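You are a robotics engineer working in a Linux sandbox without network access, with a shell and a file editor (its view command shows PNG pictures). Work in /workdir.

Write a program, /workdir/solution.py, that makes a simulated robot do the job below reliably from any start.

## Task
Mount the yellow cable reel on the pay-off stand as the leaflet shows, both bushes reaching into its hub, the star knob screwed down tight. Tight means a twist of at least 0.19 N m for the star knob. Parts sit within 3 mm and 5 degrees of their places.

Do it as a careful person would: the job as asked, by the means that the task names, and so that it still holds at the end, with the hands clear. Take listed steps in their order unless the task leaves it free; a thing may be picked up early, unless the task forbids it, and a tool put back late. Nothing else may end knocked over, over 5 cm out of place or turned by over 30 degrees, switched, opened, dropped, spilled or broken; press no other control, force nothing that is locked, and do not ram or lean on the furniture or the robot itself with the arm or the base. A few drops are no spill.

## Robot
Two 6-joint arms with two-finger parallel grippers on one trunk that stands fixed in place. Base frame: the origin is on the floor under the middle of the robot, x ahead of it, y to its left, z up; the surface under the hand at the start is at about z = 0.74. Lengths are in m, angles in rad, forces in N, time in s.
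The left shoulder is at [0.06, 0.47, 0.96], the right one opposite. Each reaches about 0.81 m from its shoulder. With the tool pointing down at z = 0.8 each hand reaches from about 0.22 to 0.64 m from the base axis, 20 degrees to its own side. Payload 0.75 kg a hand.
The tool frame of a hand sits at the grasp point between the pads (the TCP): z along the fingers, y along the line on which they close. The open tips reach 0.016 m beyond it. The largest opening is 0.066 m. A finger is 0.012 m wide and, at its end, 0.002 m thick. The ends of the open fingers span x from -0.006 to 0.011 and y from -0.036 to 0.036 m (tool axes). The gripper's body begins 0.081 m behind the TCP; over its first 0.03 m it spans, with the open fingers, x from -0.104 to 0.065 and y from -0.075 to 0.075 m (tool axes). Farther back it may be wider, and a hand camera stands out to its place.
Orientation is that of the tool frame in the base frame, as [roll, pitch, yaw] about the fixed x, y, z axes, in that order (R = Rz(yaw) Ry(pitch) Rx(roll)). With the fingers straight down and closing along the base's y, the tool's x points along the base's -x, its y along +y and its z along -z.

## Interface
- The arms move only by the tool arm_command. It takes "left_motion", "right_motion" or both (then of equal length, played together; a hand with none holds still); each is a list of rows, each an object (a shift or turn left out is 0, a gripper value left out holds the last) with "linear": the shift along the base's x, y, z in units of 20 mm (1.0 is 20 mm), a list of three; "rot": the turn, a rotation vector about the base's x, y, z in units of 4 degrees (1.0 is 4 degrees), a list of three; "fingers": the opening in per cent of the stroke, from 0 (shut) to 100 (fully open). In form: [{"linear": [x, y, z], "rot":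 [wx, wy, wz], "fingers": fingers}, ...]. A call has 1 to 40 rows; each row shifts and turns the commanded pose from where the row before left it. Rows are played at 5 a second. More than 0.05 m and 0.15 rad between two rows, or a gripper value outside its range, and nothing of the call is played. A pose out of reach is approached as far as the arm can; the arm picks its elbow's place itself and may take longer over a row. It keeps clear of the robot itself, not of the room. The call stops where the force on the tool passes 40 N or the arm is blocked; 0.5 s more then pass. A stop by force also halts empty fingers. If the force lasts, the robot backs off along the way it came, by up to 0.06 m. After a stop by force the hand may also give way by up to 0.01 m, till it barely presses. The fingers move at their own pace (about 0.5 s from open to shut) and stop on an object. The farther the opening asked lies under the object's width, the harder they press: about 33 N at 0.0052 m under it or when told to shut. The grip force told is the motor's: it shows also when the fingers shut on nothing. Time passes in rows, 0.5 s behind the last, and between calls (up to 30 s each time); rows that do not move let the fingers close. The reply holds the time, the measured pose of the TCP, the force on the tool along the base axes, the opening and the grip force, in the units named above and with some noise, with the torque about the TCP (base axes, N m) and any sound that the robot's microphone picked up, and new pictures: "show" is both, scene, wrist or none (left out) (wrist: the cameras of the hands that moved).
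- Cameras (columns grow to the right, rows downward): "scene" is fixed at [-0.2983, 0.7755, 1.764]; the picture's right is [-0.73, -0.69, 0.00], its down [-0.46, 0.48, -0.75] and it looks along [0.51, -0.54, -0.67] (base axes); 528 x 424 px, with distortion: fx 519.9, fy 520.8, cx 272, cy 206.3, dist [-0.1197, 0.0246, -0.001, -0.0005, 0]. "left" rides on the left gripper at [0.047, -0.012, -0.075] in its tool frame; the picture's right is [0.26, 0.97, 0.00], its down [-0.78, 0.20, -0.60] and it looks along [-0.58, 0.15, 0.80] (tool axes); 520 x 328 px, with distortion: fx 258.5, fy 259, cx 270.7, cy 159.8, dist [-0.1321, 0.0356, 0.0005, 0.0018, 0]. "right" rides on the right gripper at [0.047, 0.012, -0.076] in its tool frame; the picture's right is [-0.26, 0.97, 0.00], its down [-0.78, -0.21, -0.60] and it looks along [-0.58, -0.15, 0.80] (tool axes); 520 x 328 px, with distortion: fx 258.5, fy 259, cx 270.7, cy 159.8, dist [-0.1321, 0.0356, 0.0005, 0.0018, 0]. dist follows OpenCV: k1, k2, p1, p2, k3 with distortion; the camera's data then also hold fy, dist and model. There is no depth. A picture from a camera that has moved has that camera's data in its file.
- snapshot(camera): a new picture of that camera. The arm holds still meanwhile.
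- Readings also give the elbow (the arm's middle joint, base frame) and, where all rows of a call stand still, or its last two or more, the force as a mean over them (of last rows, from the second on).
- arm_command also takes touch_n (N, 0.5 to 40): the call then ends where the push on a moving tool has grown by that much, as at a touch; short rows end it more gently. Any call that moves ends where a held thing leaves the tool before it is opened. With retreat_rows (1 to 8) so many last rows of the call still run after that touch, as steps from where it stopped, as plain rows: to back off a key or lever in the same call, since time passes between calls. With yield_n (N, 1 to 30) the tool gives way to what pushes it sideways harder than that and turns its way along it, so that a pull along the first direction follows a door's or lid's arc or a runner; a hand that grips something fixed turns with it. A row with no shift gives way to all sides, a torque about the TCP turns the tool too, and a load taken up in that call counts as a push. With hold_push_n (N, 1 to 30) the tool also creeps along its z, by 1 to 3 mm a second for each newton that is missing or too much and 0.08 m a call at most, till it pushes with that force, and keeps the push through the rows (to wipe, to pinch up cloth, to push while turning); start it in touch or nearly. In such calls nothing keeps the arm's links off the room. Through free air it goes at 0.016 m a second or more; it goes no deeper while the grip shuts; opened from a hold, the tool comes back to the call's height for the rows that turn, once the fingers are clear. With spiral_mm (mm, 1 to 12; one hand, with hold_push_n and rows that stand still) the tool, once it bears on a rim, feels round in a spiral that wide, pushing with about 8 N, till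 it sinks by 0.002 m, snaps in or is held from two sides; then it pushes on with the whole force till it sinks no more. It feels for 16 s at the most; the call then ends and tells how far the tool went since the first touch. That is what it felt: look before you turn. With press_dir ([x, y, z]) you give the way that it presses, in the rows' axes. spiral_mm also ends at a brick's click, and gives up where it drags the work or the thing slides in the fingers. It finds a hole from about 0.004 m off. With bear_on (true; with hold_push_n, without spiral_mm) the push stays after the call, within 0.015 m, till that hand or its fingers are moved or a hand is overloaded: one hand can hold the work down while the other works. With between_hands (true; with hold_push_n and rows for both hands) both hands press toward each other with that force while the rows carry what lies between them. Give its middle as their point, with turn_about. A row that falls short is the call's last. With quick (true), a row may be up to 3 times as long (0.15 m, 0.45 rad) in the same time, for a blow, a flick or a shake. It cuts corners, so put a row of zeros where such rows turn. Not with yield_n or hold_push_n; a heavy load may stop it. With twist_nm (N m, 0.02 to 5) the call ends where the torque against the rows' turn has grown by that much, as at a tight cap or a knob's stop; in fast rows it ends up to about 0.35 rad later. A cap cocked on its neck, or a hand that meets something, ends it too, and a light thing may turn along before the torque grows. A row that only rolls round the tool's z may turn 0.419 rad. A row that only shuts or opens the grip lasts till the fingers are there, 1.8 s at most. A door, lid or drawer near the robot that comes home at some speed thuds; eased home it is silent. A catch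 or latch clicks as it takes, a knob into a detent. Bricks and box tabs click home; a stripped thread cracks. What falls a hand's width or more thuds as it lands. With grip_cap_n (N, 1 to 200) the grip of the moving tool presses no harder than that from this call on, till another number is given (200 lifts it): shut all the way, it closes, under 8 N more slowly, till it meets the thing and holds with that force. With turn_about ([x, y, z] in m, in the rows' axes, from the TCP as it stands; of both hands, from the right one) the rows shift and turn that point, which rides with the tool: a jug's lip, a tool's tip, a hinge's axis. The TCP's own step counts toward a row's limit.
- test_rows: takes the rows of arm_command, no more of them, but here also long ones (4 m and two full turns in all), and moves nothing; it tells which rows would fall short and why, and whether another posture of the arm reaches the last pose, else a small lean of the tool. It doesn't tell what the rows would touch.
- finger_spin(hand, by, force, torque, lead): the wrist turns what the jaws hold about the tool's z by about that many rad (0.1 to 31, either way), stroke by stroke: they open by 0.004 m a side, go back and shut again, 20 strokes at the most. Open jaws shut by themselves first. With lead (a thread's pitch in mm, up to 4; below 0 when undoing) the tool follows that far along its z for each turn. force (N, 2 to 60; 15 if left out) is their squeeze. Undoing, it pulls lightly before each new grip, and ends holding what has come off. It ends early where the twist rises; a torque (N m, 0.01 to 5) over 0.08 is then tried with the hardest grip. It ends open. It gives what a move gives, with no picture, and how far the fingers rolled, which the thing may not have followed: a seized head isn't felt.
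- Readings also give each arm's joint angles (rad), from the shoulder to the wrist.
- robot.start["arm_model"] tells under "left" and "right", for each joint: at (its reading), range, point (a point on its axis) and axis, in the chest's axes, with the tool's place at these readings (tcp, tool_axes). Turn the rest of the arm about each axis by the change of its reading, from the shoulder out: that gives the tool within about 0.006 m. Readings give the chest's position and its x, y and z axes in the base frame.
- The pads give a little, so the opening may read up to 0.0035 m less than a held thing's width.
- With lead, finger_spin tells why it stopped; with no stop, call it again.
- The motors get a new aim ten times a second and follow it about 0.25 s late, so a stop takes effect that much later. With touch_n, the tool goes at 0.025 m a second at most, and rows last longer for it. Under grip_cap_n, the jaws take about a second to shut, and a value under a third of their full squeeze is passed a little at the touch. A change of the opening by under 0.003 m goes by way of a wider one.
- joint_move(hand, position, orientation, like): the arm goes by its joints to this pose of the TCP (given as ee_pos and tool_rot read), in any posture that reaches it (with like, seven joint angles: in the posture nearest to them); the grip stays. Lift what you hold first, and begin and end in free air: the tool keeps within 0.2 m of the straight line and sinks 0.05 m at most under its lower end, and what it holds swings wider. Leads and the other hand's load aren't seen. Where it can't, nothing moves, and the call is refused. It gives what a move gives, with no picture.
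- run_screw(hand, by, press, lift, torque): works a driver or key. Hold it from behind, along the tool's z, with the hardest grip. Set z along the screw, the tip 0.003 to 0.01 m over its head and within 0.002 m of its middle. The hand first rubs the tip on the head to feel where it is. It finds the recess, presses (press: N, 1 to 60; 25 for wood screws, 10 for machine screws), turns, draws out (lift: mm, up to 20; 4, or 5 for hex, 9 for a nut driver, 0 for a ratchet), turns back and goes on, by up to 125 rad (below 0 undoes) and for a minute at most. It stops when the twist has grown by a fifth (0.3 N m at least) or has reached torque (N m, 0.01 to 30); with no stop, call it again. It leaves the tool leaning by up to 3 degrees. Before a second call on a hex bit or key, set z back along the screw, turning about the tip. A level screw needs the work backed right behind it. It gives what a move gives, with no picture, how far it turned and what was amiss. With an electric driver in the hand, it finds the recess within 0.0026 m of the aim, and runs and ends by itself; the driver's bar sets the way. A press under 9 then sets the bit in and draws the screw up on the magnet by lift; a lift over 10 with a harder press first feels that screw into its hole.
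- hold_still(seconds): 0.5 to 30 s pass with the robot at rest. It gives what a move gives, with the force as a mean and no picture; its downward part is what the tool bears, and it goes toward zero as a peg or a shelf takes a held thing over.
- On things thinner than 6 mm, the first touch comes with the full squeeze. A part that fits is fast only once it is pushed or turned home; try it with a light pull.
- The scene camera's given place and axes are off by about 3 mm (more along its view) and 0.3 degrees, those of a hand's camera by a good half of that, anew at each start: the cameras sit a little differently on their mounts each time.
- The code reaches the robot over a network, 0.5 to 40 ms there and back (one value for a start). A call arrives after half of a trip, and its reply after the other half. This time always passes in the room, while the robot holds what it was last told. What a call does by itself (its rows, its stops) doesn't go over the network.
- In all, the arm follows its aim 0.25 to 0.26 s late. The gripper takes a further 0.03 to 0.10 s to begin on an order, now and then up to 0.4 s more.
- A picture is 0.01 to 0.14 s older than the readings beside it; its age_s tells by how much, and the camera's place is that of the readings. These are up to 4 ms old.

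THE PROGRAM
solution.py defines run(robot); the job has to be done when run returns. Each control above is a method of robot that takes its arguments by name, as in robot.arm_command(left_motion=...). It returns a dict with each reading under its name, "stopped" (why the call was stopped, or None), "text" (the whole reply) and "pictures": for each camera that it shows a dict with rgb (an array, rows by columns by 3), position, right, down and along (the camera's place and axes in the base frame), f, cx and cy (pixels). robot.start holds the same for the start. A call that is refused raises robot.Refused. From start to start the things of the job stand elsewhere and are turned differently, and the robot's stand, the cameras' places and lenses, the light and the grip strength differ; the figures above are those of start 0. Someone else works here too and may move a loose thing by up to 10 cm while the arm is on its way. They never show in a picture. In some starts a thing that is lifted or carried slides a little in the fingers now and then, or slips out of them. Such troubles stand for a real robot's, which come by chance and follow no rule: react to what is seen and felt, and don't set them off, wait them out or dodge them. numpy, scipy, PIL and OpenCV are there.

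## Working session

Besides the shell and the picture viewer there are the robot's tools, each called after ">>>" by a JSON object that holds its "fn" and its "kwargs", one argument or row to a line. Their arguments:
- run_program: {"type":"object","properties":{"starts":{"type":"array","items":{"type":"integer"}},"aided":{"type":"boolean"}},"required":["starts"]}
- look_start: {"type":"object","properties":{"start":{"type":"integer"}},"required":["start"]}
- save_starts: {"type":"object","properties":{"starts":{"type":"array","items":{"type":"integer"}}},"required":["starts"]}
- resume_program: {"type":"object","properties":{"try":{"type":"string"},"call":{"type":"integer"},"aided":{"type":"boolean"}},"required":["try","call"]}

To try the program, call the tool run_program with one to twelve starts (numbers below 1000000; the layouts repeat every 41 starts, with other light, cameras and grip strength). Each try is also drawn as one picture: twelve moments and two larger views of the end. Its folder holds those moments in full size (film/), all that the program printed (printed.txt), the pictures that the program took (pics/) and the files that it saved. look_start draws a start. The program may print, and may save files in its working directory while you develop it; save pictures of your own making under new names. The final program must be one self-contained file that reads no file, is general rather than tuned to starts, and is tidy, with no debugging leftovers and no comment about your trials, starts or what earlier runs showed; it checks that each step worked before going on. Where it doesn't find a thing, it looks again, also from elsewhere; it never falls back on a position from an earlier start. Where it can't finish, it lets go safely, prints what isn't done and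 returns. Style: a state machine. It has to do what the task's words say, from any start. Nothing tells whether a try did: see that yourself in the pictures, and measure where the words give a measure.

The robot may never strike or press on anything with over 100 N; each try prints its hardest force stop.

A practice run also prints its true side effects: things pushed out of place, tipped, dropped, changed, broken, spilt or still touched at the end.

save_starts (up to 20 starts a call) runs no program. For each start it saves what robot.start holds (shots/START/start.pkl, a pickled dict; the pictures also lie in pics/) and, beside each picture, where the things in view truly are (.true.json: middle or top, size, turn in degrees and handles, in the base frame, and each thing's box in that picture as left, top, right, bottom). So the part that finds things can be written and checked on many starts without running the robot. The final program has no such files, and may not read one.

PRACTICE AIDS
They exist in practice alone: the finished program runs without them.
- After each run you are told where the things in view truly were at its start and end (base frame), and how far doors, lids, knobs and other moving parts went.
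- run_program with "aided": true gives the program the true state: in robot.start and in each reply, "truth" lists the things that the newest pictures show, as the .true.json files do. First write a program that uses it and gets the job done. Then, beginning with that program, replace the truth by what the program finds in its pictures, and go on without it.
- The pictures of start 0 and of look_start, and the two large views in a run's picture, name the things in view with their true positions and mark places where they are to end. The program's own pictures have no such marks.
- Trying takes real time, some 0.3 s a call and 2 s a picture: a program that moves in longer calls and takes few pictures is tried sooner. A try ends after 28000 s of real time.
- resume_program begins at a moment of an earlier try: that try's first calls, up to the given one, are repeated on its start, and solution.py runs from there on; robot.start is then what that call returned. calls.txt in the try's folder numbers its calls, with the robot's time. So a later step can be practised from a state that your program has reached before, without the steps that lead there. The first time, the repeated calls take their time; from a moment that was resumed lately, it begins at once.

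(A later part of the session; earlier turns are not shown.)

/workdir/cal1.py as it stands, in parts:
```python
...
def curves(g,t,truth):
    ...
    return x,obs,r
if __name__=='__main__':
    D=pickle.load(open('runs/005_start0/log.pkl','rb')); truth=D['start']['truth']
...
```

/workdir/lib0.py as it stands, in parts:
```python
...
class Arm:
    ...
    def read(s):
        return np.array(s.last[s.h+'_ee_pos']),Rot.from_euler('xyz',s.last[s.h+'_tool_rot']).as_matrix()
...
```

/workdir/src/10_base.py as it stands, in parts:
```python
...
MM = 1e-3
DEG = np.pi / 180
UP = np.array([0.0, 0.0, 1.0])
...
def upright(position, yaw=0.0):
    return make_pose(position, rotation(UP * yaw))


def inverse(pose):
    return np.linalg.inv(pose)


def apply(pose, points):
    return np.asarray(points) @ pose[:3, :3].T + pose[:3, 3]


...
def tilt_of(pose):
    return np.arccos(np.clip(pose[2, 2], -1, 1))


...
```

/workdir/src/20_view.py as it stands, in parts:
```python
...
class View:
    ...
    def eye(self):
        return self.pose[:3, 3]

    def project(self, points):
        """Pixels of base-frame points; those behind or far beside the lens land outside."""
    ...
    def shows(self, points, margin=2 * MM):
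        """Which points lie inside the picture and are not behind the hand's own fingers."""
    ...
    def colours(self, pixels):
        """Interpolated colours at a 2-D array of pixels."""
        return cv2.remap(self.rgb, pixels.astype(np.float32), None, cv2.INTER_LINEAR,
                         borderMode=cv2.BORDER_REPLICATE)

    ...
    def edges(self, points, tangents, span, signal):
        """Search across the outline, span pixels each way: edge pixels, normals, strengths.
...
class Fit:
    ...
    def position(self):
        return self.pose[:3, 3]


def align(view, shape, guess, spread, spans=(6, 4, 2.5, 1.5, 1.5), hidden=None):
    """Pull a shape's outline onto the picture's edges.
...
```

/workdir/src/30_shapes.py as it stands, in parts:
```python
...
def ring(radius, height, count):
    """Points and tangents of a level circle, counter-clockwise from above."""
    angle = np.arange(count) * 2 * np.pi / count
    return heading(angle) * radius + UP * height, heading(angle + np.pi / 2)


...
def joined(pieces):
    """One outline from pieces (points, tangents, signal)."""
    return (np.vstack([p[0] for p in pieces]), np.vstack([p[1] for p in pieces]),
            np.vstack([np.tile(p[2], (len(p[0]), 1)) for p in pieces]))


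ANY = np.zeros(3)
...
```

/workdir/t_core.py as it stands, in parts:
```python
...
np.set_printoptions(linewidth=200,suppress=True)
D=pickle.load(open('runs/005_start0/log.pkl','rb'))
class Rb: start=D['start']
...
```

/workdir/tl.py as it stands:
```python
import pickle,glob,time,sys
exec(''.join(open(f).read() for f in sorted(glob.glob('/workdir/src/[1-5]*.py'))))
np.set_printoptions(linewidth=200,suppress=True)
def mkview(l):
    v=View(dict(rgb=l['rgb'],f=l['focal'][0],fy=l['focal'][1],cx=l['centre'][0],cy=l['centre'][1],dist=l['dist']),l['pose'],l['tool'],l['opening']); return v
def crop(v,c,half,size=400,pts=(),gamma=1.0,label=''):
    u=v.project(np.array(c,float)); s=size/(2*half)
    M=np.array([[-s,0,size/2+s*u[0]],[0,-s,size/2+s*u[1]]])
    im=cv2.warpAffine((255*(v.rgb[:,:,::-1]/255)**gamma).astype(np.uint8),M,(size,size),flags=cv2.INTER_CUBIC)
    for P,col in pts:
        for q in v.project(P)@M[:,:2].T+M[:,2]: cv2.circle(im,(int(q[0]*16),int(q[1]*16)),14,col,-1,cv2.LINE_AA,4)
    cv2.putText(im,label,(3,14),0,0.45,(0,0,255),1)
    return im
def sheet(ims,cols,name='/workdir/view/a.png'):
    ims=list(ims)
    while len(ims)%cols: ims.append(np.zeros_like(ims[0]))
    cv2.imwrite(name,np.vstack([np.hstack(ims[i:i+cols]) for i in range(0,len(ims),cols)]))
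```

View /workdir/view/a.png

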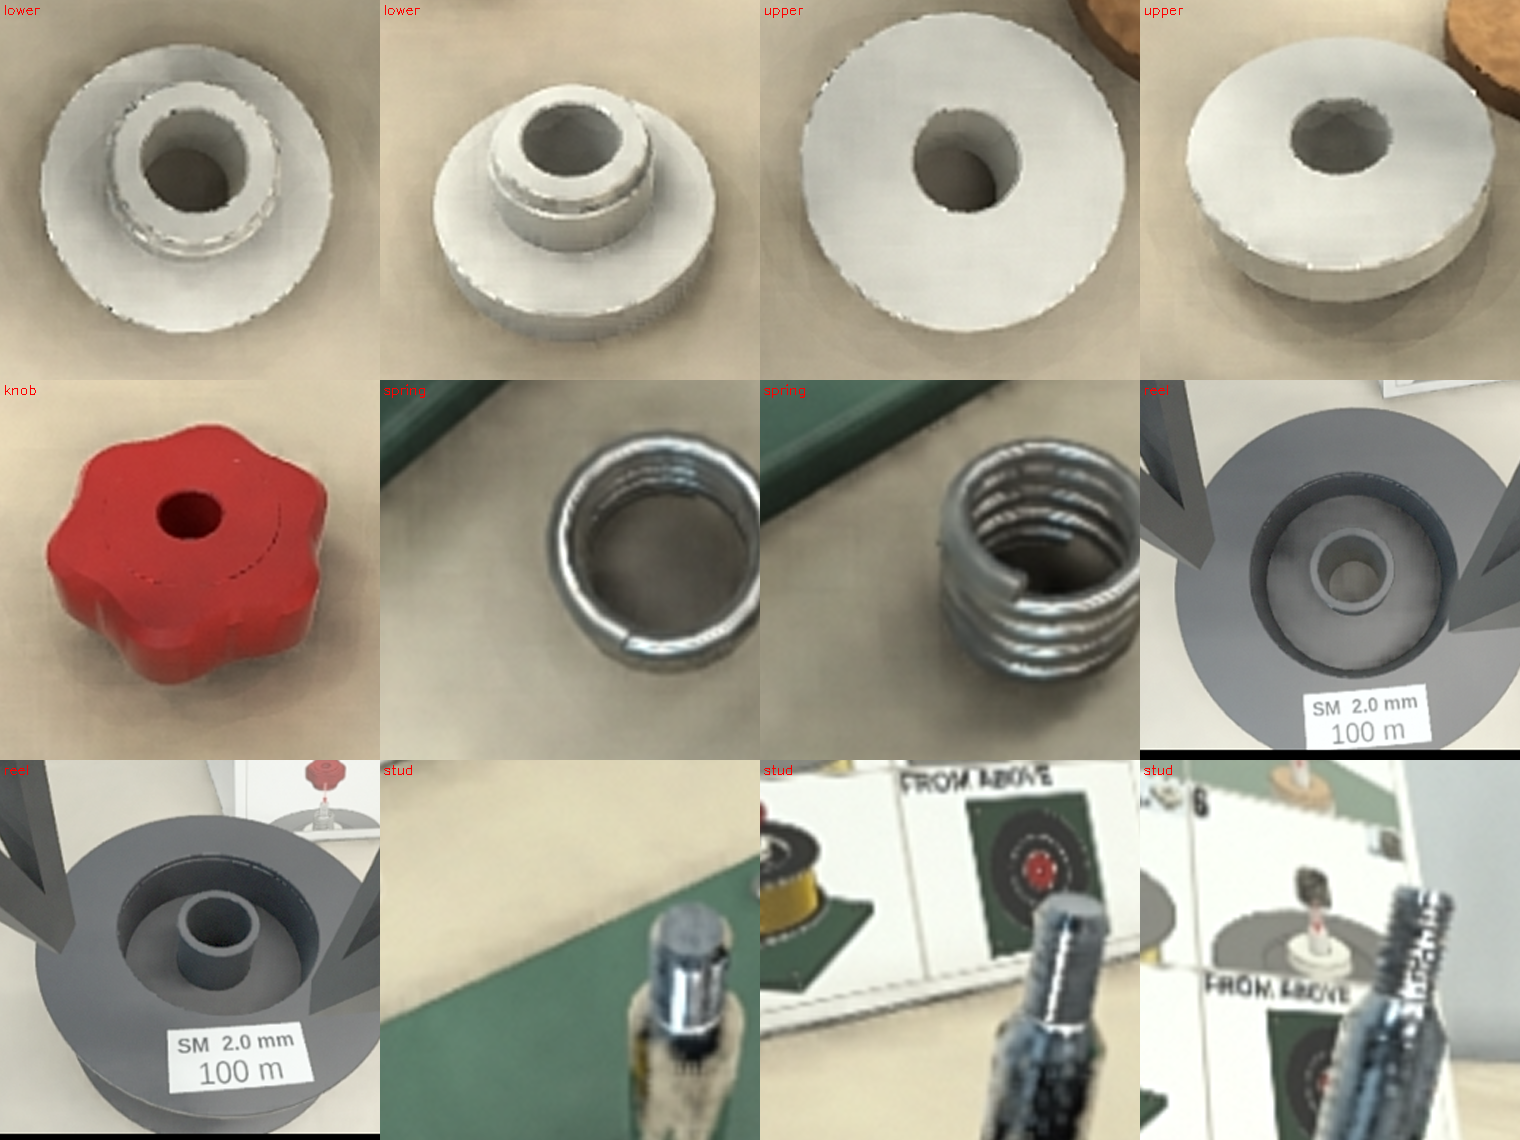

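```bash
cd /workdir; cat >> src/30_shapes.py <<'E'

class Body:
    """A round part, made of tubes (inner radius, outer radius, bottom, top), all in mm.

    rings (radius, height, signal) are the circles that show as edges. The origin is the
    middle of the underside.
    """
    margin, contrast = 1.5 * MM, 0.025

    def __init__(self, tubes, rings):
        self.tubes = np.array(tubes) * MM
        self.radius, self.height = self.tubes[:, 1].max(), self.tubes[:, 3].max()
        self.curves = joined([(*ring(r * MM, z * MM, int(24 + r)), signal) for r, z, signal in rings])

    def contains(self, points, grow=0.0):
        r, z = np.linalg.norm(points[..., :2], axis=-1), points[..., 2]
        inside = np.zeros(r.shape, bool)
        for inner, outer, bottom, top in self.tubes:
            inside |= (r > inner - grow) & (r < outer + grow) & (z > bottom - grow) & (z < top + grow)
        return inside

    def covers(self, eye, points, grow=0.0):
        """Whether the body stands between the eye and the points, all in its own frame."""
        sight = eye - points
        length = np.linalg.norm(sight, axis=-1, keepdims=True)
        sight = sight / length
        nearest = ((UP * self.height / 2 - points) * sight).sum(-1, keepdims=True)
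        way = nearest + np.linspace(-1, 1, 60) * (np.hypot(self.radius, self.height / 2) + abs(grow))
        inside = self.contains(points[..., None, :] + way[..., None] * sight[..., None, :], grow)
        return (inside & (way > 0) & (way < length)).any(-1)

    def outline(self, eye):
        points, tangents, signal = self.curves
        seen = ~self.covers(eye, points, -0.3 * MM)
        return points[seen], tangents[seen], signal[seen]

E
cat > dims.py <<'E'
exec(open('tl.py').read())
from scipy.optimize import least_squares
D=pickle.load(open(sys.argv[1]+'/log.pkl','rb')); ims=[]
def fitdims(tag,make,g,c0,half,views=None,spread=[1*DEG]*2+[1e-4]+[.02,.02,.002],gamma=1):
    V=views or [mkview(l) for l in D['log'] if l['tag']==tag]; g=np.array(g,float); P=[upright(c0)]*len(V)
    for it in range(6):
        B=make(g); F=[align(v,B,upright(p[:3,3]*[1,1,0]+[0,0,c0[2]]),spread,(20,12,8,5,3,2,1.5) if it==0 else (4,2,1.5)) for v,p in zip(V,P)]; P=[f.pose for f in F]
        O=[]
        for v,p in zip(V,P):
            X,T,S=B.curves; ok=~B.covers(apply(inverse(p),v.eye),X,-.3*MM)&v.shows(apply(p,X))
            u,n,c=v.edges(apply(p,X),T@p[:3,:3].T,4 if it<2 else 2,S); O.append((u,n,ok*np.clip(c/.025-.5,0,1)))
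        def f(z):
            X=make(z[:len(g)]).curves[0]; d=z[len(g):].reshape(-1,3)*MM
            return np.hstack([((v.project(apply(p,X)+e)-u)*n).sum(1)*w for v,p,(u,n,w),e in zip(V,P,O,d)]+[(z[:len(g)]-g)*.3])
        g=least_squares(f,np.r_[g,np.zeros(3*len(V))],loss='cauchy',f_scale=.5,diff_step=1e-4,x_scale=1).x[:len(g)]
    print(tag,g.round(2),[(round(f.support,2),f.position.round(4),round(tilt_of(f.pose)/DEG,1)) for f in F])
    for v,p in list(zip(V,P))[-2:]: ims.append(crop(v,apply(p,[0,0,B.height*.7]),half,380,[(apply(p,B.outline(apply(inverse(p),v.eye))[0]),(0,255,0))],gamma))
class B2(Body):
    def __init__(s,t,r):
        Body.__init__(s,t,r); s.curves=joined([(*ring(a*MM,z*MM,60),sg) for a,z,sg in r])
E
cat > d1.py <<'E'
exec(open('dims.py').read())
T=D['truth']; z=lambda n:np.r_[T[n][:2],.74]
fitdims('lower',lambda g:B2([(g[0],26,0,g[1]),(g[0],g[2],0,g[3]),(g[0],g[4],0,24)],[(26,g[1],ANY),(26,0,ANY),(g[0],24,ANY),(g[2],g[3],ANY),(g[4],24,ANY),(g[2],g[1],ANY)]),[9,9,15,20,13],z('lower'),70)
fitdims('upper',lambda g:B2([(g[0],26,24-g[1],24),(g[0],15,0,24)],[(26,24-g[1],ANY),(26,24,ANY),(g[0],24,ANY)]),[9,9],z('upper'),70)
fitdims('spring',lambda g:B2([(g[1],g[0],0,g[2])],[(g[0],g[2],ANY),(g[1],g[2],ANY),(g[0],g[3],ANY)]),[14,10.5,20,1],z('spring'),50)
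fitdims('reel',lambda g:B2([(g[0],82,62,66),(g[0],70,0,66),(g[2],g[0],0,g[4]),(g[2],g[1],0,g[3])],[(82,66,ANY),(g[0],66,ANY),(g[1],g[3],ANY),(g[2],g[3],ANY),(g[1],g[4],ANY),(g[0],g[4],ANY)]),[46,19,15.5,66,38],z('reel'),130,gamma=.5)
sheet(ims,4)
E
python3 d1.py runs/008_start0
```

```text
lower [ 8.51  9.8  14.06 21.5  13.13] [(np.float64(0.84), array([ 0.4498, -0.203 ,  0.7413]), np.float64(0.5)), (np.float64(0.88), array([ 0.4504, -0.2035,  0.7394]), np.float64(0.7))]
upper [8.55 9.36] [(np.float64(0.97), array([ 0.3353, -0.1027,  0.7419]), np.float64(0.5)), (np.float64(0.96), array([ 0.336 , -0.1035,  0.7404]), np.float64(0.5))]
spring [13.95 13.25 18.34  2.66] [(np.float64(0.41), array([0.2673, 0.1328, 0.7408]), np.float64(0.3)), (np.float64(0.32), array([0.27  , 0.1257, 0.742 ]), np.float64(0.8))]
reel [46.11 18.79 15.08 66.12 34.31] [(np.float64(0.91), array([0.4667, 0.3244, 0.7377]), np.float64(0.2)), (np.float64(0.96), array([0.4657, 0.3244, 0.7387]), np.float64(0.2)), (np.float64(0.98), array([0.4661, 0.3243, 0.7395]), np.float64(0.1))]
```

View /workdir/view/a.png

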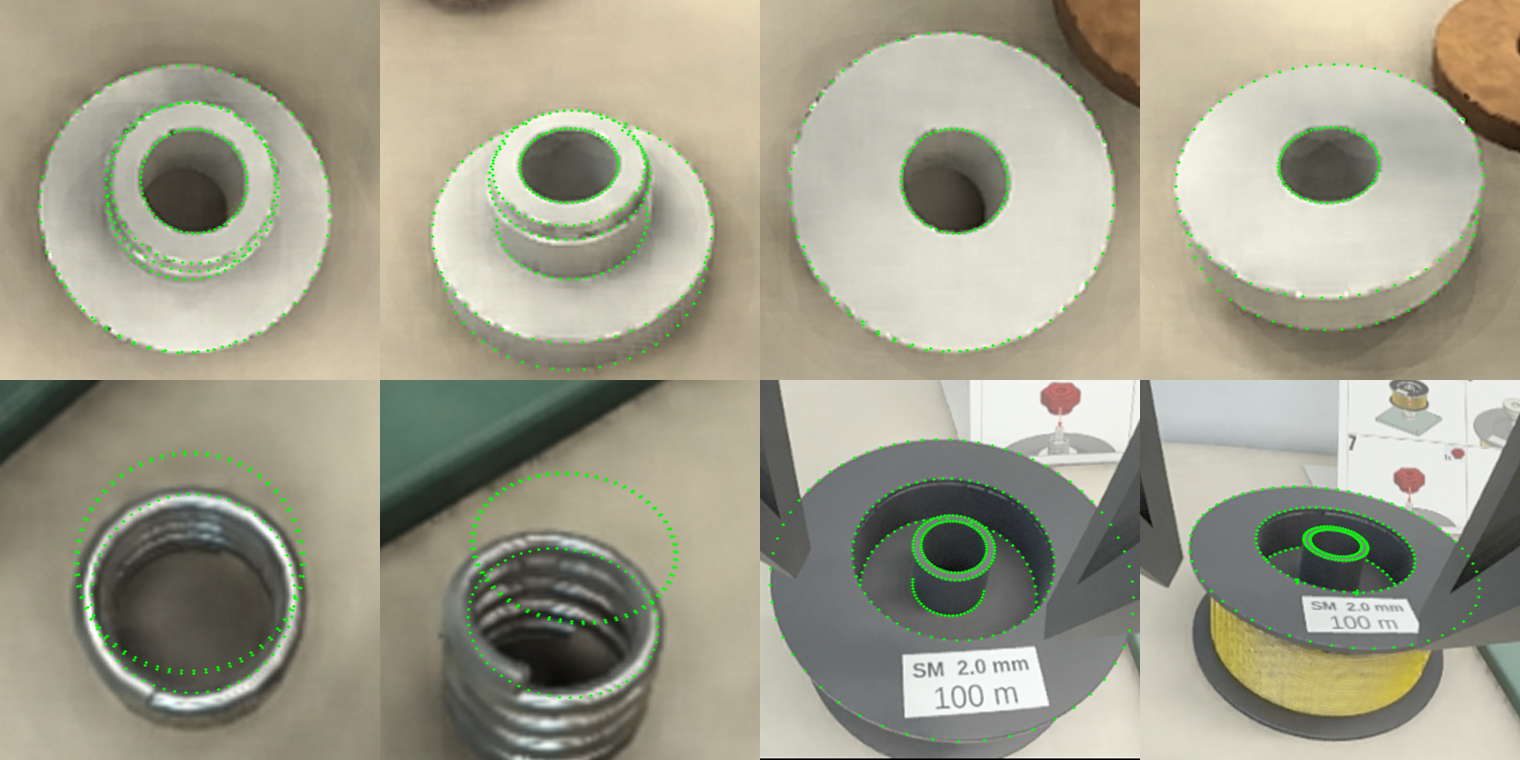

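```bash
cd /workdir; cat > d2.py <<'E'
exec(open('dims.py').read())
def plane(v,o,a,b,ra,rb,s=8,gamma=1):
    A,B=np.meshgrid(np.arange(ra[0],ra[1],1/s),np.arange(rb[1],rb[0],-1/s))
    im=v.colours(v.project(np.array(o)+A[...,None]*MM*a+B[...,None]*MM*b))[:,:,::-1]; im=(255*(im/255)**gamma).astype(np.uint8).copy()
    for k in range(-200,200,5):
        if ra[0]<=k<ra[1]: cv2.line(im,(int((k-ra[0])*s),0),(int((k-ra[0])*s),12 if k else 999),(255,0,255),1)
        if rb[0]<=k<rb[1]:
            y=int((rb[1]-k)*s); cv2.line(im,(0,y),(999 if k%10==0 else 20,y),(255,128,0),1); cv2.putText(im,str(k),(22,y),0,.4,(255,0,0))
    return im
if __name__=='__main__':
  S=D['stand'][:3,3]
  for l in [l for l in D['log'] if l['tag']=='stud'][1:]:
    v=mkview(l); d=S-v.eye; d[2]=0; d/=np.linalg.norm(d); ims.append(plane(v,S,np.cross(d,UP),UP,(-30,30),(115,175))); print(v.eye-S)
  v=[mkview(l) for l in D['log'] if l['tag']=='knob'][0]; K=np.r_[D['truth']['knob'][:2]+[.004,0],.7625]
  ims.append(plane(v,K,-np.eye(3)[1],np.eye(3)[0],(-30,30),(-30,30))); print(v.eye-K)
  sheet(ims,3)
E
python3 d2.py runs/008_start0
```

```text
[-0.09533116  0.07999214  0.20196567]
[-0.11164952  0.0972535   0.1576142 ]
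[-0.07071458 -0.03081141  0.0927275 ]
```

View /workdir/view/a.png

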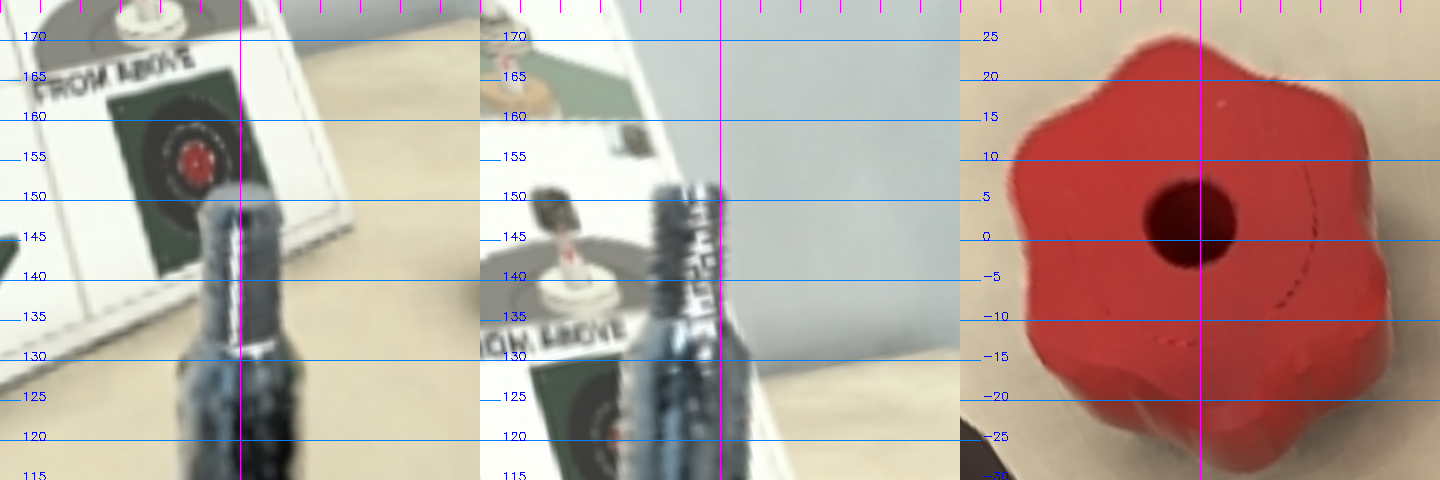

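```bash
cd /workdir && ls -la . src runs && cat src/10_base.py src/20_view.py
```

```text
.:
total 148
drwxr-xr-x  8 agent agent  4096 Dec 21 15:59 .
drwxr-xr-x 22 root  root   4096 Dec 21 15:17 ..
-rw-r--r--  1 agent agent    59 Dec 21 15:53 build.sh
-rw-r--r--  1 agent agent  3386 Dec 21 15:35 cal1.pkl
-rw-r--r--  1 agent agent  5293 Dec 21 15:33 cal1.py
-rw-r--r--  1 agent agent  2509 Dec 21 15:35 cal2.py
-rw-r--r--  1 agent agent  1393 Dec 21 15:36 cal3.py
-rw-r--r--  1 agent agent   787 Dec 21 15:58 d1.py
-rw-r--r--  1 agent agent  1044 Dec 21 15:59 d2.py
-rw-r--r--  1 agent agent  2011 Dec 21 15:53 dev.py
-rw-r--r--  1 agent agent  1494 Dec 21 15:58 dims.py
-rw-r--r--  1 agent agent   942 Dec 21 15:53 exp.py
-rw-r--r--  1 agent agent  1038 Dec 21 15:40 fin1.py
-rw-r--r--  1 agent agent  2510 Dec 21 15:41 fin2.py
-rw-r--r--  1 agent agent  1968 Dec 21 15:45 fr1.py
-rw-r--r--  1 agent agent  1122 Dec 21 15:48 fr2.py
-rw-r--r--  1 agent agent   761 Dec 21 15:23 geo.py
-rw-r--r--  1 agent agent  2167 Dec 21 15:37 lib0.py
-rw-r--r--  1 agent agent   748 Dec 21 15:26 mont.py
drwxr-xr-x  2 agent agent  4096 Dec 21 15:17 pics
drwxr-xr-x 10 agent agent  4096 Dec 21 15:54 runs
drwxr-xr-x 22 agent agent  4096 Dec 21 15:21 shots
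-rw-r--r--  1 agent agent 28755 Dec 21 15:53 solution.py
drwxr-xr-x  2 agent agent  4096 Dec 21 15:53 src
drwxr-xr-x  3 agent agent  4096 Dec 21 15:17 start0
-rw-r--r--  1 agent agent   354 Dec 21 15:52 t2.py
-rw-r--r--  1 agent agent  1061 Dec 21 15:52 t_core.py
-rw-r--r--  1 agent agent  1031 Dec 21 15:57 tl.py
drwxr-xr-x  2 agent agent  4096 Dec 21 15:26 view

runs:
total 40
drwxr-xr-x 10 agent agent 4096 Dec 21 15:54 .
drwxr-xr-x  8 agent agent 4096 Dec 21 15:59 ..
drwxr-xr-x  3 agent agent 4096 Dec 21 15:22 002_start1
drwxr-xr-x  4 agent agent 4096 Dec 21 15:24 003_start0
drwxr-xr-x  4 agent agent 4096 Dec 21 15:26 004_start0
drwxr-xr-x  4 agent agent 4096 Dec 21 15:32 005_start0
drwxr-xr-x  4 agent agent 4096 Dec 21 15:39 006_start0
drwxr-xr-x  4 agent agent 4096 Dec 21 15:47 007_start0
drwxr-xr-x  4 agent agent 4096 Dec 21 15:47 007_start7
drwxr-xr-x  4 agent agent 4096 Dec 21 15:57 008_start0

src:
total 48
drwxr-xr-x 2 agent agent 4096 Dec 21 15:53 .
drwxr-xr-x 8 agent agent 4096 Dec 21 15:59 ..
-rw-r--r-- 1 agent agent 2206 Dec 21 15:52 10_base.py
-rw-r--r-- 1 agent agent 7010 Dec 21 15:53 20_view.py
-rw-r--r-- 1 agent agent 4155 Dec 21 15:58 30_shapes.py
-rw-r--r-- 1 agent agent 4587 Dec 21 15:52 40_find.py
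-rw-r--r-- 1 agent agent 9504 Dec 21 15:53 50_arm.py
import cv2
import numpy as np
from scipy.ndimage import gaussian_filter1d

MM = 1e-3
DEG = np.pi / 180
UP = np.array([0.0, 0.0, 1.0])
TABLE_Z = 0.74


# ---------------------------------------------------------------- poses

def rotation(vector):
    return cv2.Rodrigues(np.asarray(vector, float))[0]


def rotation_vector(matrix):
    skew = 0.5 * (matrix - matrix.T)[[2, 0, 1], [1, 2, 0]]
    sine, cosine = np.linalg.norm(skew), 0.5 * (np.trace(matrix) - 1)
    if cosine < -0.99:
        return cv2.Rodrigues(np.ascontiguousarray(matrix))[0].ravel()
    return skew * np.arctan2(sine, cosine) / max(sine, 1e-12)


def make_pose(position=(0, 0, 0), axes=np.eye(3)):
    """A 4 x 4 pose; the axes (columns) are made exactly orthonormal."""
    u, _, v = np.linalg.svd(axes)
    pose = np.eye(4)
    pose[:3, :3], pose[:3, 3] = u @ v, position
    return pose


def upright(position, yaw=0.0):
    return make_pose(position, rotation(UP * yaw))


def inverse(pose):
    return np.linalg.inv(pose)


def apply(pose, points):
    return np.asarray(points) @ pose[:3, :3].T + pose[:3, 3]


def nudged(pose, step):
    """The pose turned by step[:3] about its own origin and shifted by step[3:]."""
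    out = pose.copy()
    out[:3, :3] = rotation(step[:3]) @ pose[:3, :3]
    out[:3, 3] += step[3:]
    return out


def raised(pose, height):
    return nudged(pose, np.r_[0, 0, 0, 0, 0, height])


def step_between(start, goal):
    """The step with nudged(start, step) == goal."""
    return np.r_[rotation_vector(goal[:3, :3] @ start[:3, :3].T), goal[:3, 3] - start[:3, 3]]


def yaw_of(pose):
    return np.arctan2(pose[1, 0], pose[0, 0])


def tilt_of(pose):
    return np.arccos(np.clip(pose[2, 2], -1, 1))


def wrapped(angle, period=2 * np.pi):
    return (angle + period / 2) % period - period / 2


def heading(angle):
    return np.stack([np.cos(angle), np.sin(angle), 0 * angle], -1)


def level_distance(a, b):
    return np.linalg.norm((np.asarray(a)[..., :2] - np.asarray(b)[..., :2]), axis=-1)


def tool_axes(yaw, lean=0.0):
    """Fingers down, then leaning so that they point toward the heading yaw."""
    return rotation(UP * yaw) @ rotation([0, -lean, 0]) @ np.diag([-1.0, 1.0, -1.0])


# ---------------------------------------------------------------- pictures

def camera_pose(picture):
    axes = np.array([picture["right"], picture["down"], picture["along"]], float).T
    return make_pose(picture["position"], axes)


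class View:
    """A picture with the pose of its camera and, on a hand, of the fingers in it."""

    def __init__(self, picture, pose, tool=None, opening=0.0):
        self.rgb = np.asarray(picture["rgb"], np.float32)
        self.focal = np.array([picture["f"], picture.get("fy", picture["f"])])
        self.centre = np.array([picture["cx"], picture["cy"]])
        self.dist = np.array(picture.get("dist", np.zeros(5)), float)
        self.size = np.array(self.rgb.shape[1::-1])
        self.pose, self.tool, self.opening = pose, tool, opening

    @property
    def eye(self):
        return self.pose[:3, 3]

    def project(self, points):
        """Pixels of base-frame points; those behind or far beside the lens land outside."""
        local = (points - self.eye) @ self.pose[:3, :3]
        depth = np.maximum(local[..., 2], 1e-4)
        x, y = np.clip(local[..., 0] / depth, -2, 2), np.clip(local[..., 1] / depth, -2, 2)
        k1, k2, p1, p2, k3 = self.dist
        r = x * x + y * y
        gain = 1 + r * (k1 + r * (k2 + r * k3))
        bent = np.stack([x * gain + 2 * p1 * x * y + p2 * (r + 2 * x * x),
                         y * gain + 2 * p2 * x * y + p1 * (r + 2 * y * y)], -1)
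        return bent * self.focal + self.centre

    def shows(self, points, margin=2 * MM):
        """Which points lie inside the picture and are not behind the hand's own fingers."""
        pixels = self.project(points)
        seen = np.all((pixels > 3) & (pixels < self.size - 4), -1)
        if self.tool is not None:
            to_tool = inverse(self.tool)
            seen &= ~behind_fingers(apply(to_tool, self.eye), apply(to_tool, points),
                                    self.opening, margin)
        return seen

    def colours(self, pixels):
        """Interpolated colours at a 2-D array of pixels."""
        return cv2.remap(self.rgb, pixels.astype(np.float32), None, cv2.INTER_LINEAR,
                         borderMode=cv2.BORDER_REPLICATE)

    def normals(self, points, tangents):
        """Pixels of outline points, and unit vectors along and across the outline there."""
        pixels = self.project(points)
        along = self.project(points + tangents * 0.1 * MM) - pixels
        along /= np.maximum(np.linalg.norm(along, axis=-1, keepdims=True), 1e-9)
        return pixels, along, along[..., ::-1] * [-1, 1]

    def edges(self, points, tangents, span, signal):
        """Search across the outline, span pixels each way: edge pixels, normals, strengths.

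        signal holds for each point the weights of the colour mix that falls toward the
        outside of the outline; with all three zero any change of colour counts.
        """
        pixels, along, across = self.normals(points, tangents)
        offsets = np.arange(-span - 2, span + 2.01, 0.5)
        line = pixels[:, None] + offsets[:, None] * across[:, None]
        profile = sum(self.colours(line + k * along[:, None]) for k in (-1, 0, 1)) / 3
        slope = gaussian_filter1d(profile, 1.4, axis=1, order=1) * 2
        strength = np.where(signal.any(1)[:, None], -(slope * signal[:, None]).sum(2),
                            np.linalg.norm(slope, axis=2) / np.sqrt(3))
        peaks = (strength >= np.roll(strength, 1, 1)) & (strength > np.roll(strength, -1, 1))
        merit = np.maximum(strength, 0) ** 0.7 * peaks * (1 - 0.6 * (offsets / (span + 1)) ** 2)
        best = merit[:, 3:-3].argmax(1) + 3
        row = np.arange(len(best))
        a, b, c = (strength[row, best + k] for k in (-1, 0, 1))
        found = offsets[best] + 0.5 * np.clip((a - c) / (2 * (a - 2 * b + c) - 1e-9), -1, 1)
        contrast = b * peaks[row, best] / (profile[row, best].mean(1) + 30)
        return pixels + found[:, None] * across, across, contrast


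# A finger as a convex wedge: rows (normal, offset) in the tool frame, y from its inner face.
FINGER_WEDGE = np.array([[0, -1, 0, 0.0], [0, 0, 1, 16 * MM], [-0.965, 0, 0.262, 5.3 * MM],
                         [0.950, 0, 0.313, 13.5 * MM], [0, 0.925, 0.38, 8.7 * MM]])


def behind_fingers(eye, points, opening, margin):
    """Whether the lines of sight from eye to the points (tool frame) pass through a finger."""
    hidden = np.zeros(points.shape[:-1], bool)
    for side in (1, -1):
        start = eye * [1, side, 1] - [0, opening / 2, 0]
        sight = (points - eye) * [1, side, 1]
        room = FINGER_WEDGE[:, 3] + margin - FINGER_WEDGE[:, :3] @ start
        rate = sight @ FINGER_WEDGE[:, :3].T
        limit = room / np.where(np.abs(rate) < 1e-9, 1e-9, rate)
        enter = np.where(rate < 0, limit, 0).max(-1)
        leave = np.where(rate >= 0, limit, 1).min(-1)
        hidden |= np.maximum(enter, 0) < np.minimum(leave, 1)
    return hidden


class Fit:
    """Where an outline lies in a picture, how sure that is, and how much of it has edges."""

    def __init__(self, pose, information=np.zeros((6, 6)), support=0.0, count=0):
        self.pose, self.information, self.support, self.count = pose, information, support, count

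    @property
    def position(self):
        return self.pose[:3, 3]


def align(view, shape, guess, spread, spans=(6, 4, 2.5, 1.5, 1.5), hidden=None):
    """Pull a shape's outline onto the picture's edges.

    spread is how far the six parts of the pose may be expected to lie from the guess;
    hidden(points) tells outline points that other things cover.
    """
    prior = np.diag(1 / np.asarray(spread, float) ** 2)
    pose = guess
    for span in spans:
        local, tangents, signal = shape.outline(apply(inverse(pose), view.eye))
        seen = view.shows(apply(pose, local), shape.margin)
        if hidden is not None:
            seen &= ~hidden(apply(pose, local))
        if seen.sum() < 8:
            return Fit(guess)
        local = local[seen]
        found, across, contrast = view.edges(apply(pose, local), tangents[seen] @ pose[:3, :3].T,
                                             span, signal[seen])
        trust = np.clip(contrast / shape.contrast - 0.5, 0, 1)

        def misses(place):
            return ((view.project(apply(place, local)) - found) * across).sum(1)

        miss = misses(pose)
        slopes = np.array([misses(nudged(pose, e * 1e-6)) - miss for e in np.eye(6)]).T / 1e-6
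        step, offset = np.zeros(6), step_between(guess, pose)
        for scale in np.array([1.0, 0.6, 0.4, 0.3, 0.3]) * span:
            weight = trust / (1 + ((miss + slopes @ step) / scale) ** 2) ** 2 / max(span / 3, 0.7) ** 2
            information = slopes.T @ (slopes * weight[:, None])
            step = -np.linalg.solve(information + prior, slopes.T @ (weight * miss) + prior @ offset)
        pose = nudged(pose, step)
    hits = trust * (np.abs(misses(pose)) < 1.0)
    return Fit(pose, information, hits.mean(), hits.sum())
```

```bash
cd /workdir && cat src/30_shapes.py src/40_find.py
```

```text
# ---------------------------------------------------------------- shapes

def ring(radius, height, count):
    """Points and tangents of a level circle, counter-clockwise from above."""
    angle = np.arange(count) * 2 * np.pi / count
    return heading(angle) * radius + UP * height, heading(angle + np.pi / 2)


def segment(start, end, count):
    start, end = np.array(start, float), np.array(end, float)
    share = (np.arange(count)[:, None] + 1) / (count + 1)
    return start + share * (end - start), np.tile((end - start) / np.linalg.norm(end - start), (count, 1))


def joined(pieces):
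    """One outline from pieces (points, tangents, signal)."""
    return (np.vstack([p[0] for p in pieces]), np.vstack([p[1] for p in pieces]),
            np.vstack([np.tile(p[2], (len(p[0]), 1)) for p in pieces]))


ANY = np.zeros(3)
BRIGHT = np.ones(3) / 3
GREEN = np.array([-1.0, 1.0, 0.0])


class Stand:
    """The pay-off stand; its origin lies on the table under the spindle."""
    half, plate, collar, top = 99.4 * MM, 10 * MM, 20 * MM, 155 * MM
    margin, contrast = 2 * MM, 0.03

    def __init__(self, bare=True):
        self.bare = bare

    def outline(self, eye):
        pieces = []
        for k in range(4):
            out, side = heading(k * np.pi / 2), heading((k + 1) * np.pi / 2)
            middle = out * self.half + UP * (0 if eye @ out > self.half + 3 * MM else self.plate)
            pieces.append((*segment(middle - side * 0.096, middle + side * 0.096, 36), GREEN))
            points, tangents = ring(2.85 * MM, self.plate + 0.5 * MM, 8)
            pieces.append((points + (out + side) * 85.8 * MM, tangents, BRIGHT))
        if self.bare:
            points, tangents = ring(29.8 * MM, self.collar, 40)
            pieces.append((points, tangents, ANY))
        return joined(pieces)


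class Fingers:
    """The outer contour of both fingertips, in the tool frame."""
    margin, contrast = 0.0, 0.08
    lines = np.array([[(-21.0, 5.25, -40), (-1.06, -0.17, 15.95)],
                      [(-1.06, -0.17, 15.95), (8.44, -0.17, 15.95)],
                      [(8.44, 2.78, 15.95), (15.92, 17.39, -20)]]) * MM

    def __init__(self, opening):
        self.opening = opening

    def outline(self, eye):
        pieces = []
        for side in (1, -1):
            for line, count in zip((self.lines + [0, self.opening / 2, 0]) * [1, side, 1], (14, 5, 14)):
                pieces.append((*segment(*line[::-side], count), -BRIGHT))
        return joined(pieces)


class Body:
    """A round part, made of tubes (inner radius, outer radius, bottom, top), all in mm.

    rings (radius, height, signal) are the circles that show as edges. The origin is the
    middle of the underside.
    """
    margin, contrast = 1.5 * MM, 0.025

    def __init__(self, tubes, rings):
        self.tubes = np.array(tubes) * MM
        self.radius, self.height = self.tubes[:, 1].max(), self.tubes[:, 3].max()
        self.curves = joined([(*ring(r * MM, z * MM, int(24 + r)), signal) for r, z, signal in rings])

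    def contains(self, points, grow=0.0):
        r, z = np.linalg.norm(points[..., :2], axis=-1), points[..., 2]
        inside = np.zeros(r.shape, bool)
        for inner, outer, bottom, top in self.tubes:
            inside |= (r > inner - grow) & (r < outer + grow) & (z > bottom - grow) & (z < top + grow)
        return inside

    def covers(self, eye, points, grow=0.0):
        """Whether the body stands between the eye and the points, all in its own frame."""
        sight = eye - points
        length = np.linalg.norm(sight, axis=-1, keepdims=True)
        sight = sight / length
        nearest = ((UP * self.height / 2 - points) * sight).sum(-1, keepdims=True)
        way = nearest + np.linspace(-1, 1, 60) * (np.hypot(self.radius, self.height / 2) + abs(grow))
        inside = self.contains(points[..., None, :] + way[..., None] * sight[..., None, :], grow)
        return (inside & (way > 0) & (way < length)).any(-1)

    def outline(self, eye):
        points, tangents, signal = self.curves
        seen = ~self.covers(eye, points, -0.3 * MM)
        return points[seen], tangents[seen], signal[seen]


# ---------------------------------------------------------------- finding things

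CELL = 2 * MM
MAP_X, MAP_Y = np.arange(0.10, 0.85, CELL), np.arange(-0.70, 0.70, CELL)


def top_view(view, height):
    """The picture laid onto a level plane: colours, and where it shows that plane."""
    x, y = np.meshgrid(MAP_X, MAP_Y, indexing="ij")
    points = np.stack([x, y, np.full_like(x, height)], -1)
    return view.colours(view.project(points)), view.shows(points)


def spot_stand(view):
    """The rough pose of the green square plate in a picture, or None."""
    colours, seen = top_view(view, TABLE_Z + Stand.plate)
    red, green, blue = np.moveaxis(cv2.blur(colours, (3, 3)), 2, 0)
    is_green = (green - red > 0.12 * green + 4) & (green > 1.02 * blue)
    evidence = np.where(is_green, 1.0, np.where(green < 70, -0.2, -1.0)) * seen
    evidence = evidence[::2, ::2].astype(np.float32)
    grid = np.stack(np.meshgrid(*[np.arange(-45, 46) * 2 * CELL] * 2, indexing="ij"), -1)
    best = (0.0, None)
    for yaw in np.arange(-45, 45, 5) * DEG:
        reach = np.abs(grid @ rotation(UP * yaw)[:2, :2]).max(-1)
        inside, rim = reach < Stand.half, (reach > Stand.half) & (reach < Stand.half + 0.03)
        fill = cv2.filter2D(evidence, -1, (inside / inside.sum()).astype(np.float32))
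        spill = cv2.filter2D(evidence, -1, (rim / rim.sum()).astype(np.float32))
        score = np.minimum(fill, -1.5 * spill) + 0.3 * (fill - spill)
        i, j = np.unravel_index(score.argmax(), score.shape)
        if score[i, j] > best[0]:
            best = (score[i, j], upright([MAP_X[2 * i], MAP_Y[2 * j], TABLE_Z], yaw))
    return best[1] if best[0] > 0.55 else None


def fit_stand(view, guess, bare=True, rough=False, hidden=None):
    """The stand's pose as it appears in this picture, or None."""
    spread = [6 * DEG] * 3 + [0.03] * 3 if rough else [1.5 * DEG] * 3 + [6 * MM] * 3
    spans = (20, 14, 9, 6, 4, 2.5, 1.5, 1.5) if rough else (8, 5, 3, 2, 1.5)
    fit = align(view, Stand(bare), guess, spread, spans, hidden)
    return fit if fit.support > 0.55 and fit.count > 50 else None


class Calibration:
    """The stand's pose and both arms' errors, fitted to all sightings of the stand."""
    floor = np.diag(np.r_[[0.15 * DEG] * 3, [0.3 * MM] * 3] ** 2)

    def __init__(self, arms):
        self.arms, self.stand, self.sightings = arms, None, []

    def count(self, arm):
        return sum(sighting[0] is arm for sighting in self.sightings)

    def add(self, arm, view, fit):
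        """Take in a sighting and fit anew; the view gets its corrected pose."""
        if self.stand is None:
            self.stand = upright([*fit.position[:2], TABLE_Z], yaw_of(fit.pose))
        turn = yaw_of(self.stand) - yaw_of(fit.pose)
        seen = fit.pose @ upright([0, 0, 0], turn - wrapped(turn, np.pi / 2))
        spread = np.linalg.inv(fit.information + np.eye(6) * 10) + self.floor
        weight = np.linalg.cholesky(np.linalg.inv(spread)).T
        self.sightings.append((arm, view.joints, view.pose, seen, weight))
        self.refit()
        view.pose, view.tool = arm.camera_at(view.joints, arm.errors), arm.tool_at(view.joints, arm.errors)

    def refit(self):
        """Gauss-Newton steps over the stand's place and turn and the errors of both arms."""
        size = len(ERROR_SPREAD)

        def miss(sighting, x):
            arm, joints, assumed, seen, weight = sighting
            stand = nudged(self.stand, np.r_[0, 0, x[2], x[:2], 0])
            camera = arm.camera_at(joints, arm.errors + x[3:])
            return weight @ step_between(seen, assumed @ inverse(camera) @ stand)

        prior = np.r_[1, 1, 1, np.tile(1 / ERROR_SPREAD ** 2, len(self.arms))]
        for _ in range(3):
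            normal = np.diag(prior)
            pull = -prior * np.concatenate([np.zeros(3)] + [arm.errors for arm in self.arms])
            for sighting in self.sightings:
                now = miss(sighting, np.zeros(3 + size))
                slopes = np.array([miss(sighting, e * 1e-6) - now for e in np.eye(3 + size)]).T / 1e-6
                own = np.r_[0:3, 3 + size * self.arms.index(sighting[0]) + np.arange(size)]
                trust = 1 / np.sqrt(1 + now @ now / 30)
                normal[np.ix_(own, own)] += trust * slopes.T @ slopes
                pull[own] -= trust * slopes.T @ now
            step = np.linalg.solve(normal, pull)
            self.stand = nudged(self.stand, np.r_[0, 0, step[2], step[:2], 0])
            for arm, change in zip(self.arms, step[3:].reshape(-1, size)):
                arm.errors = arm.errors + change
```

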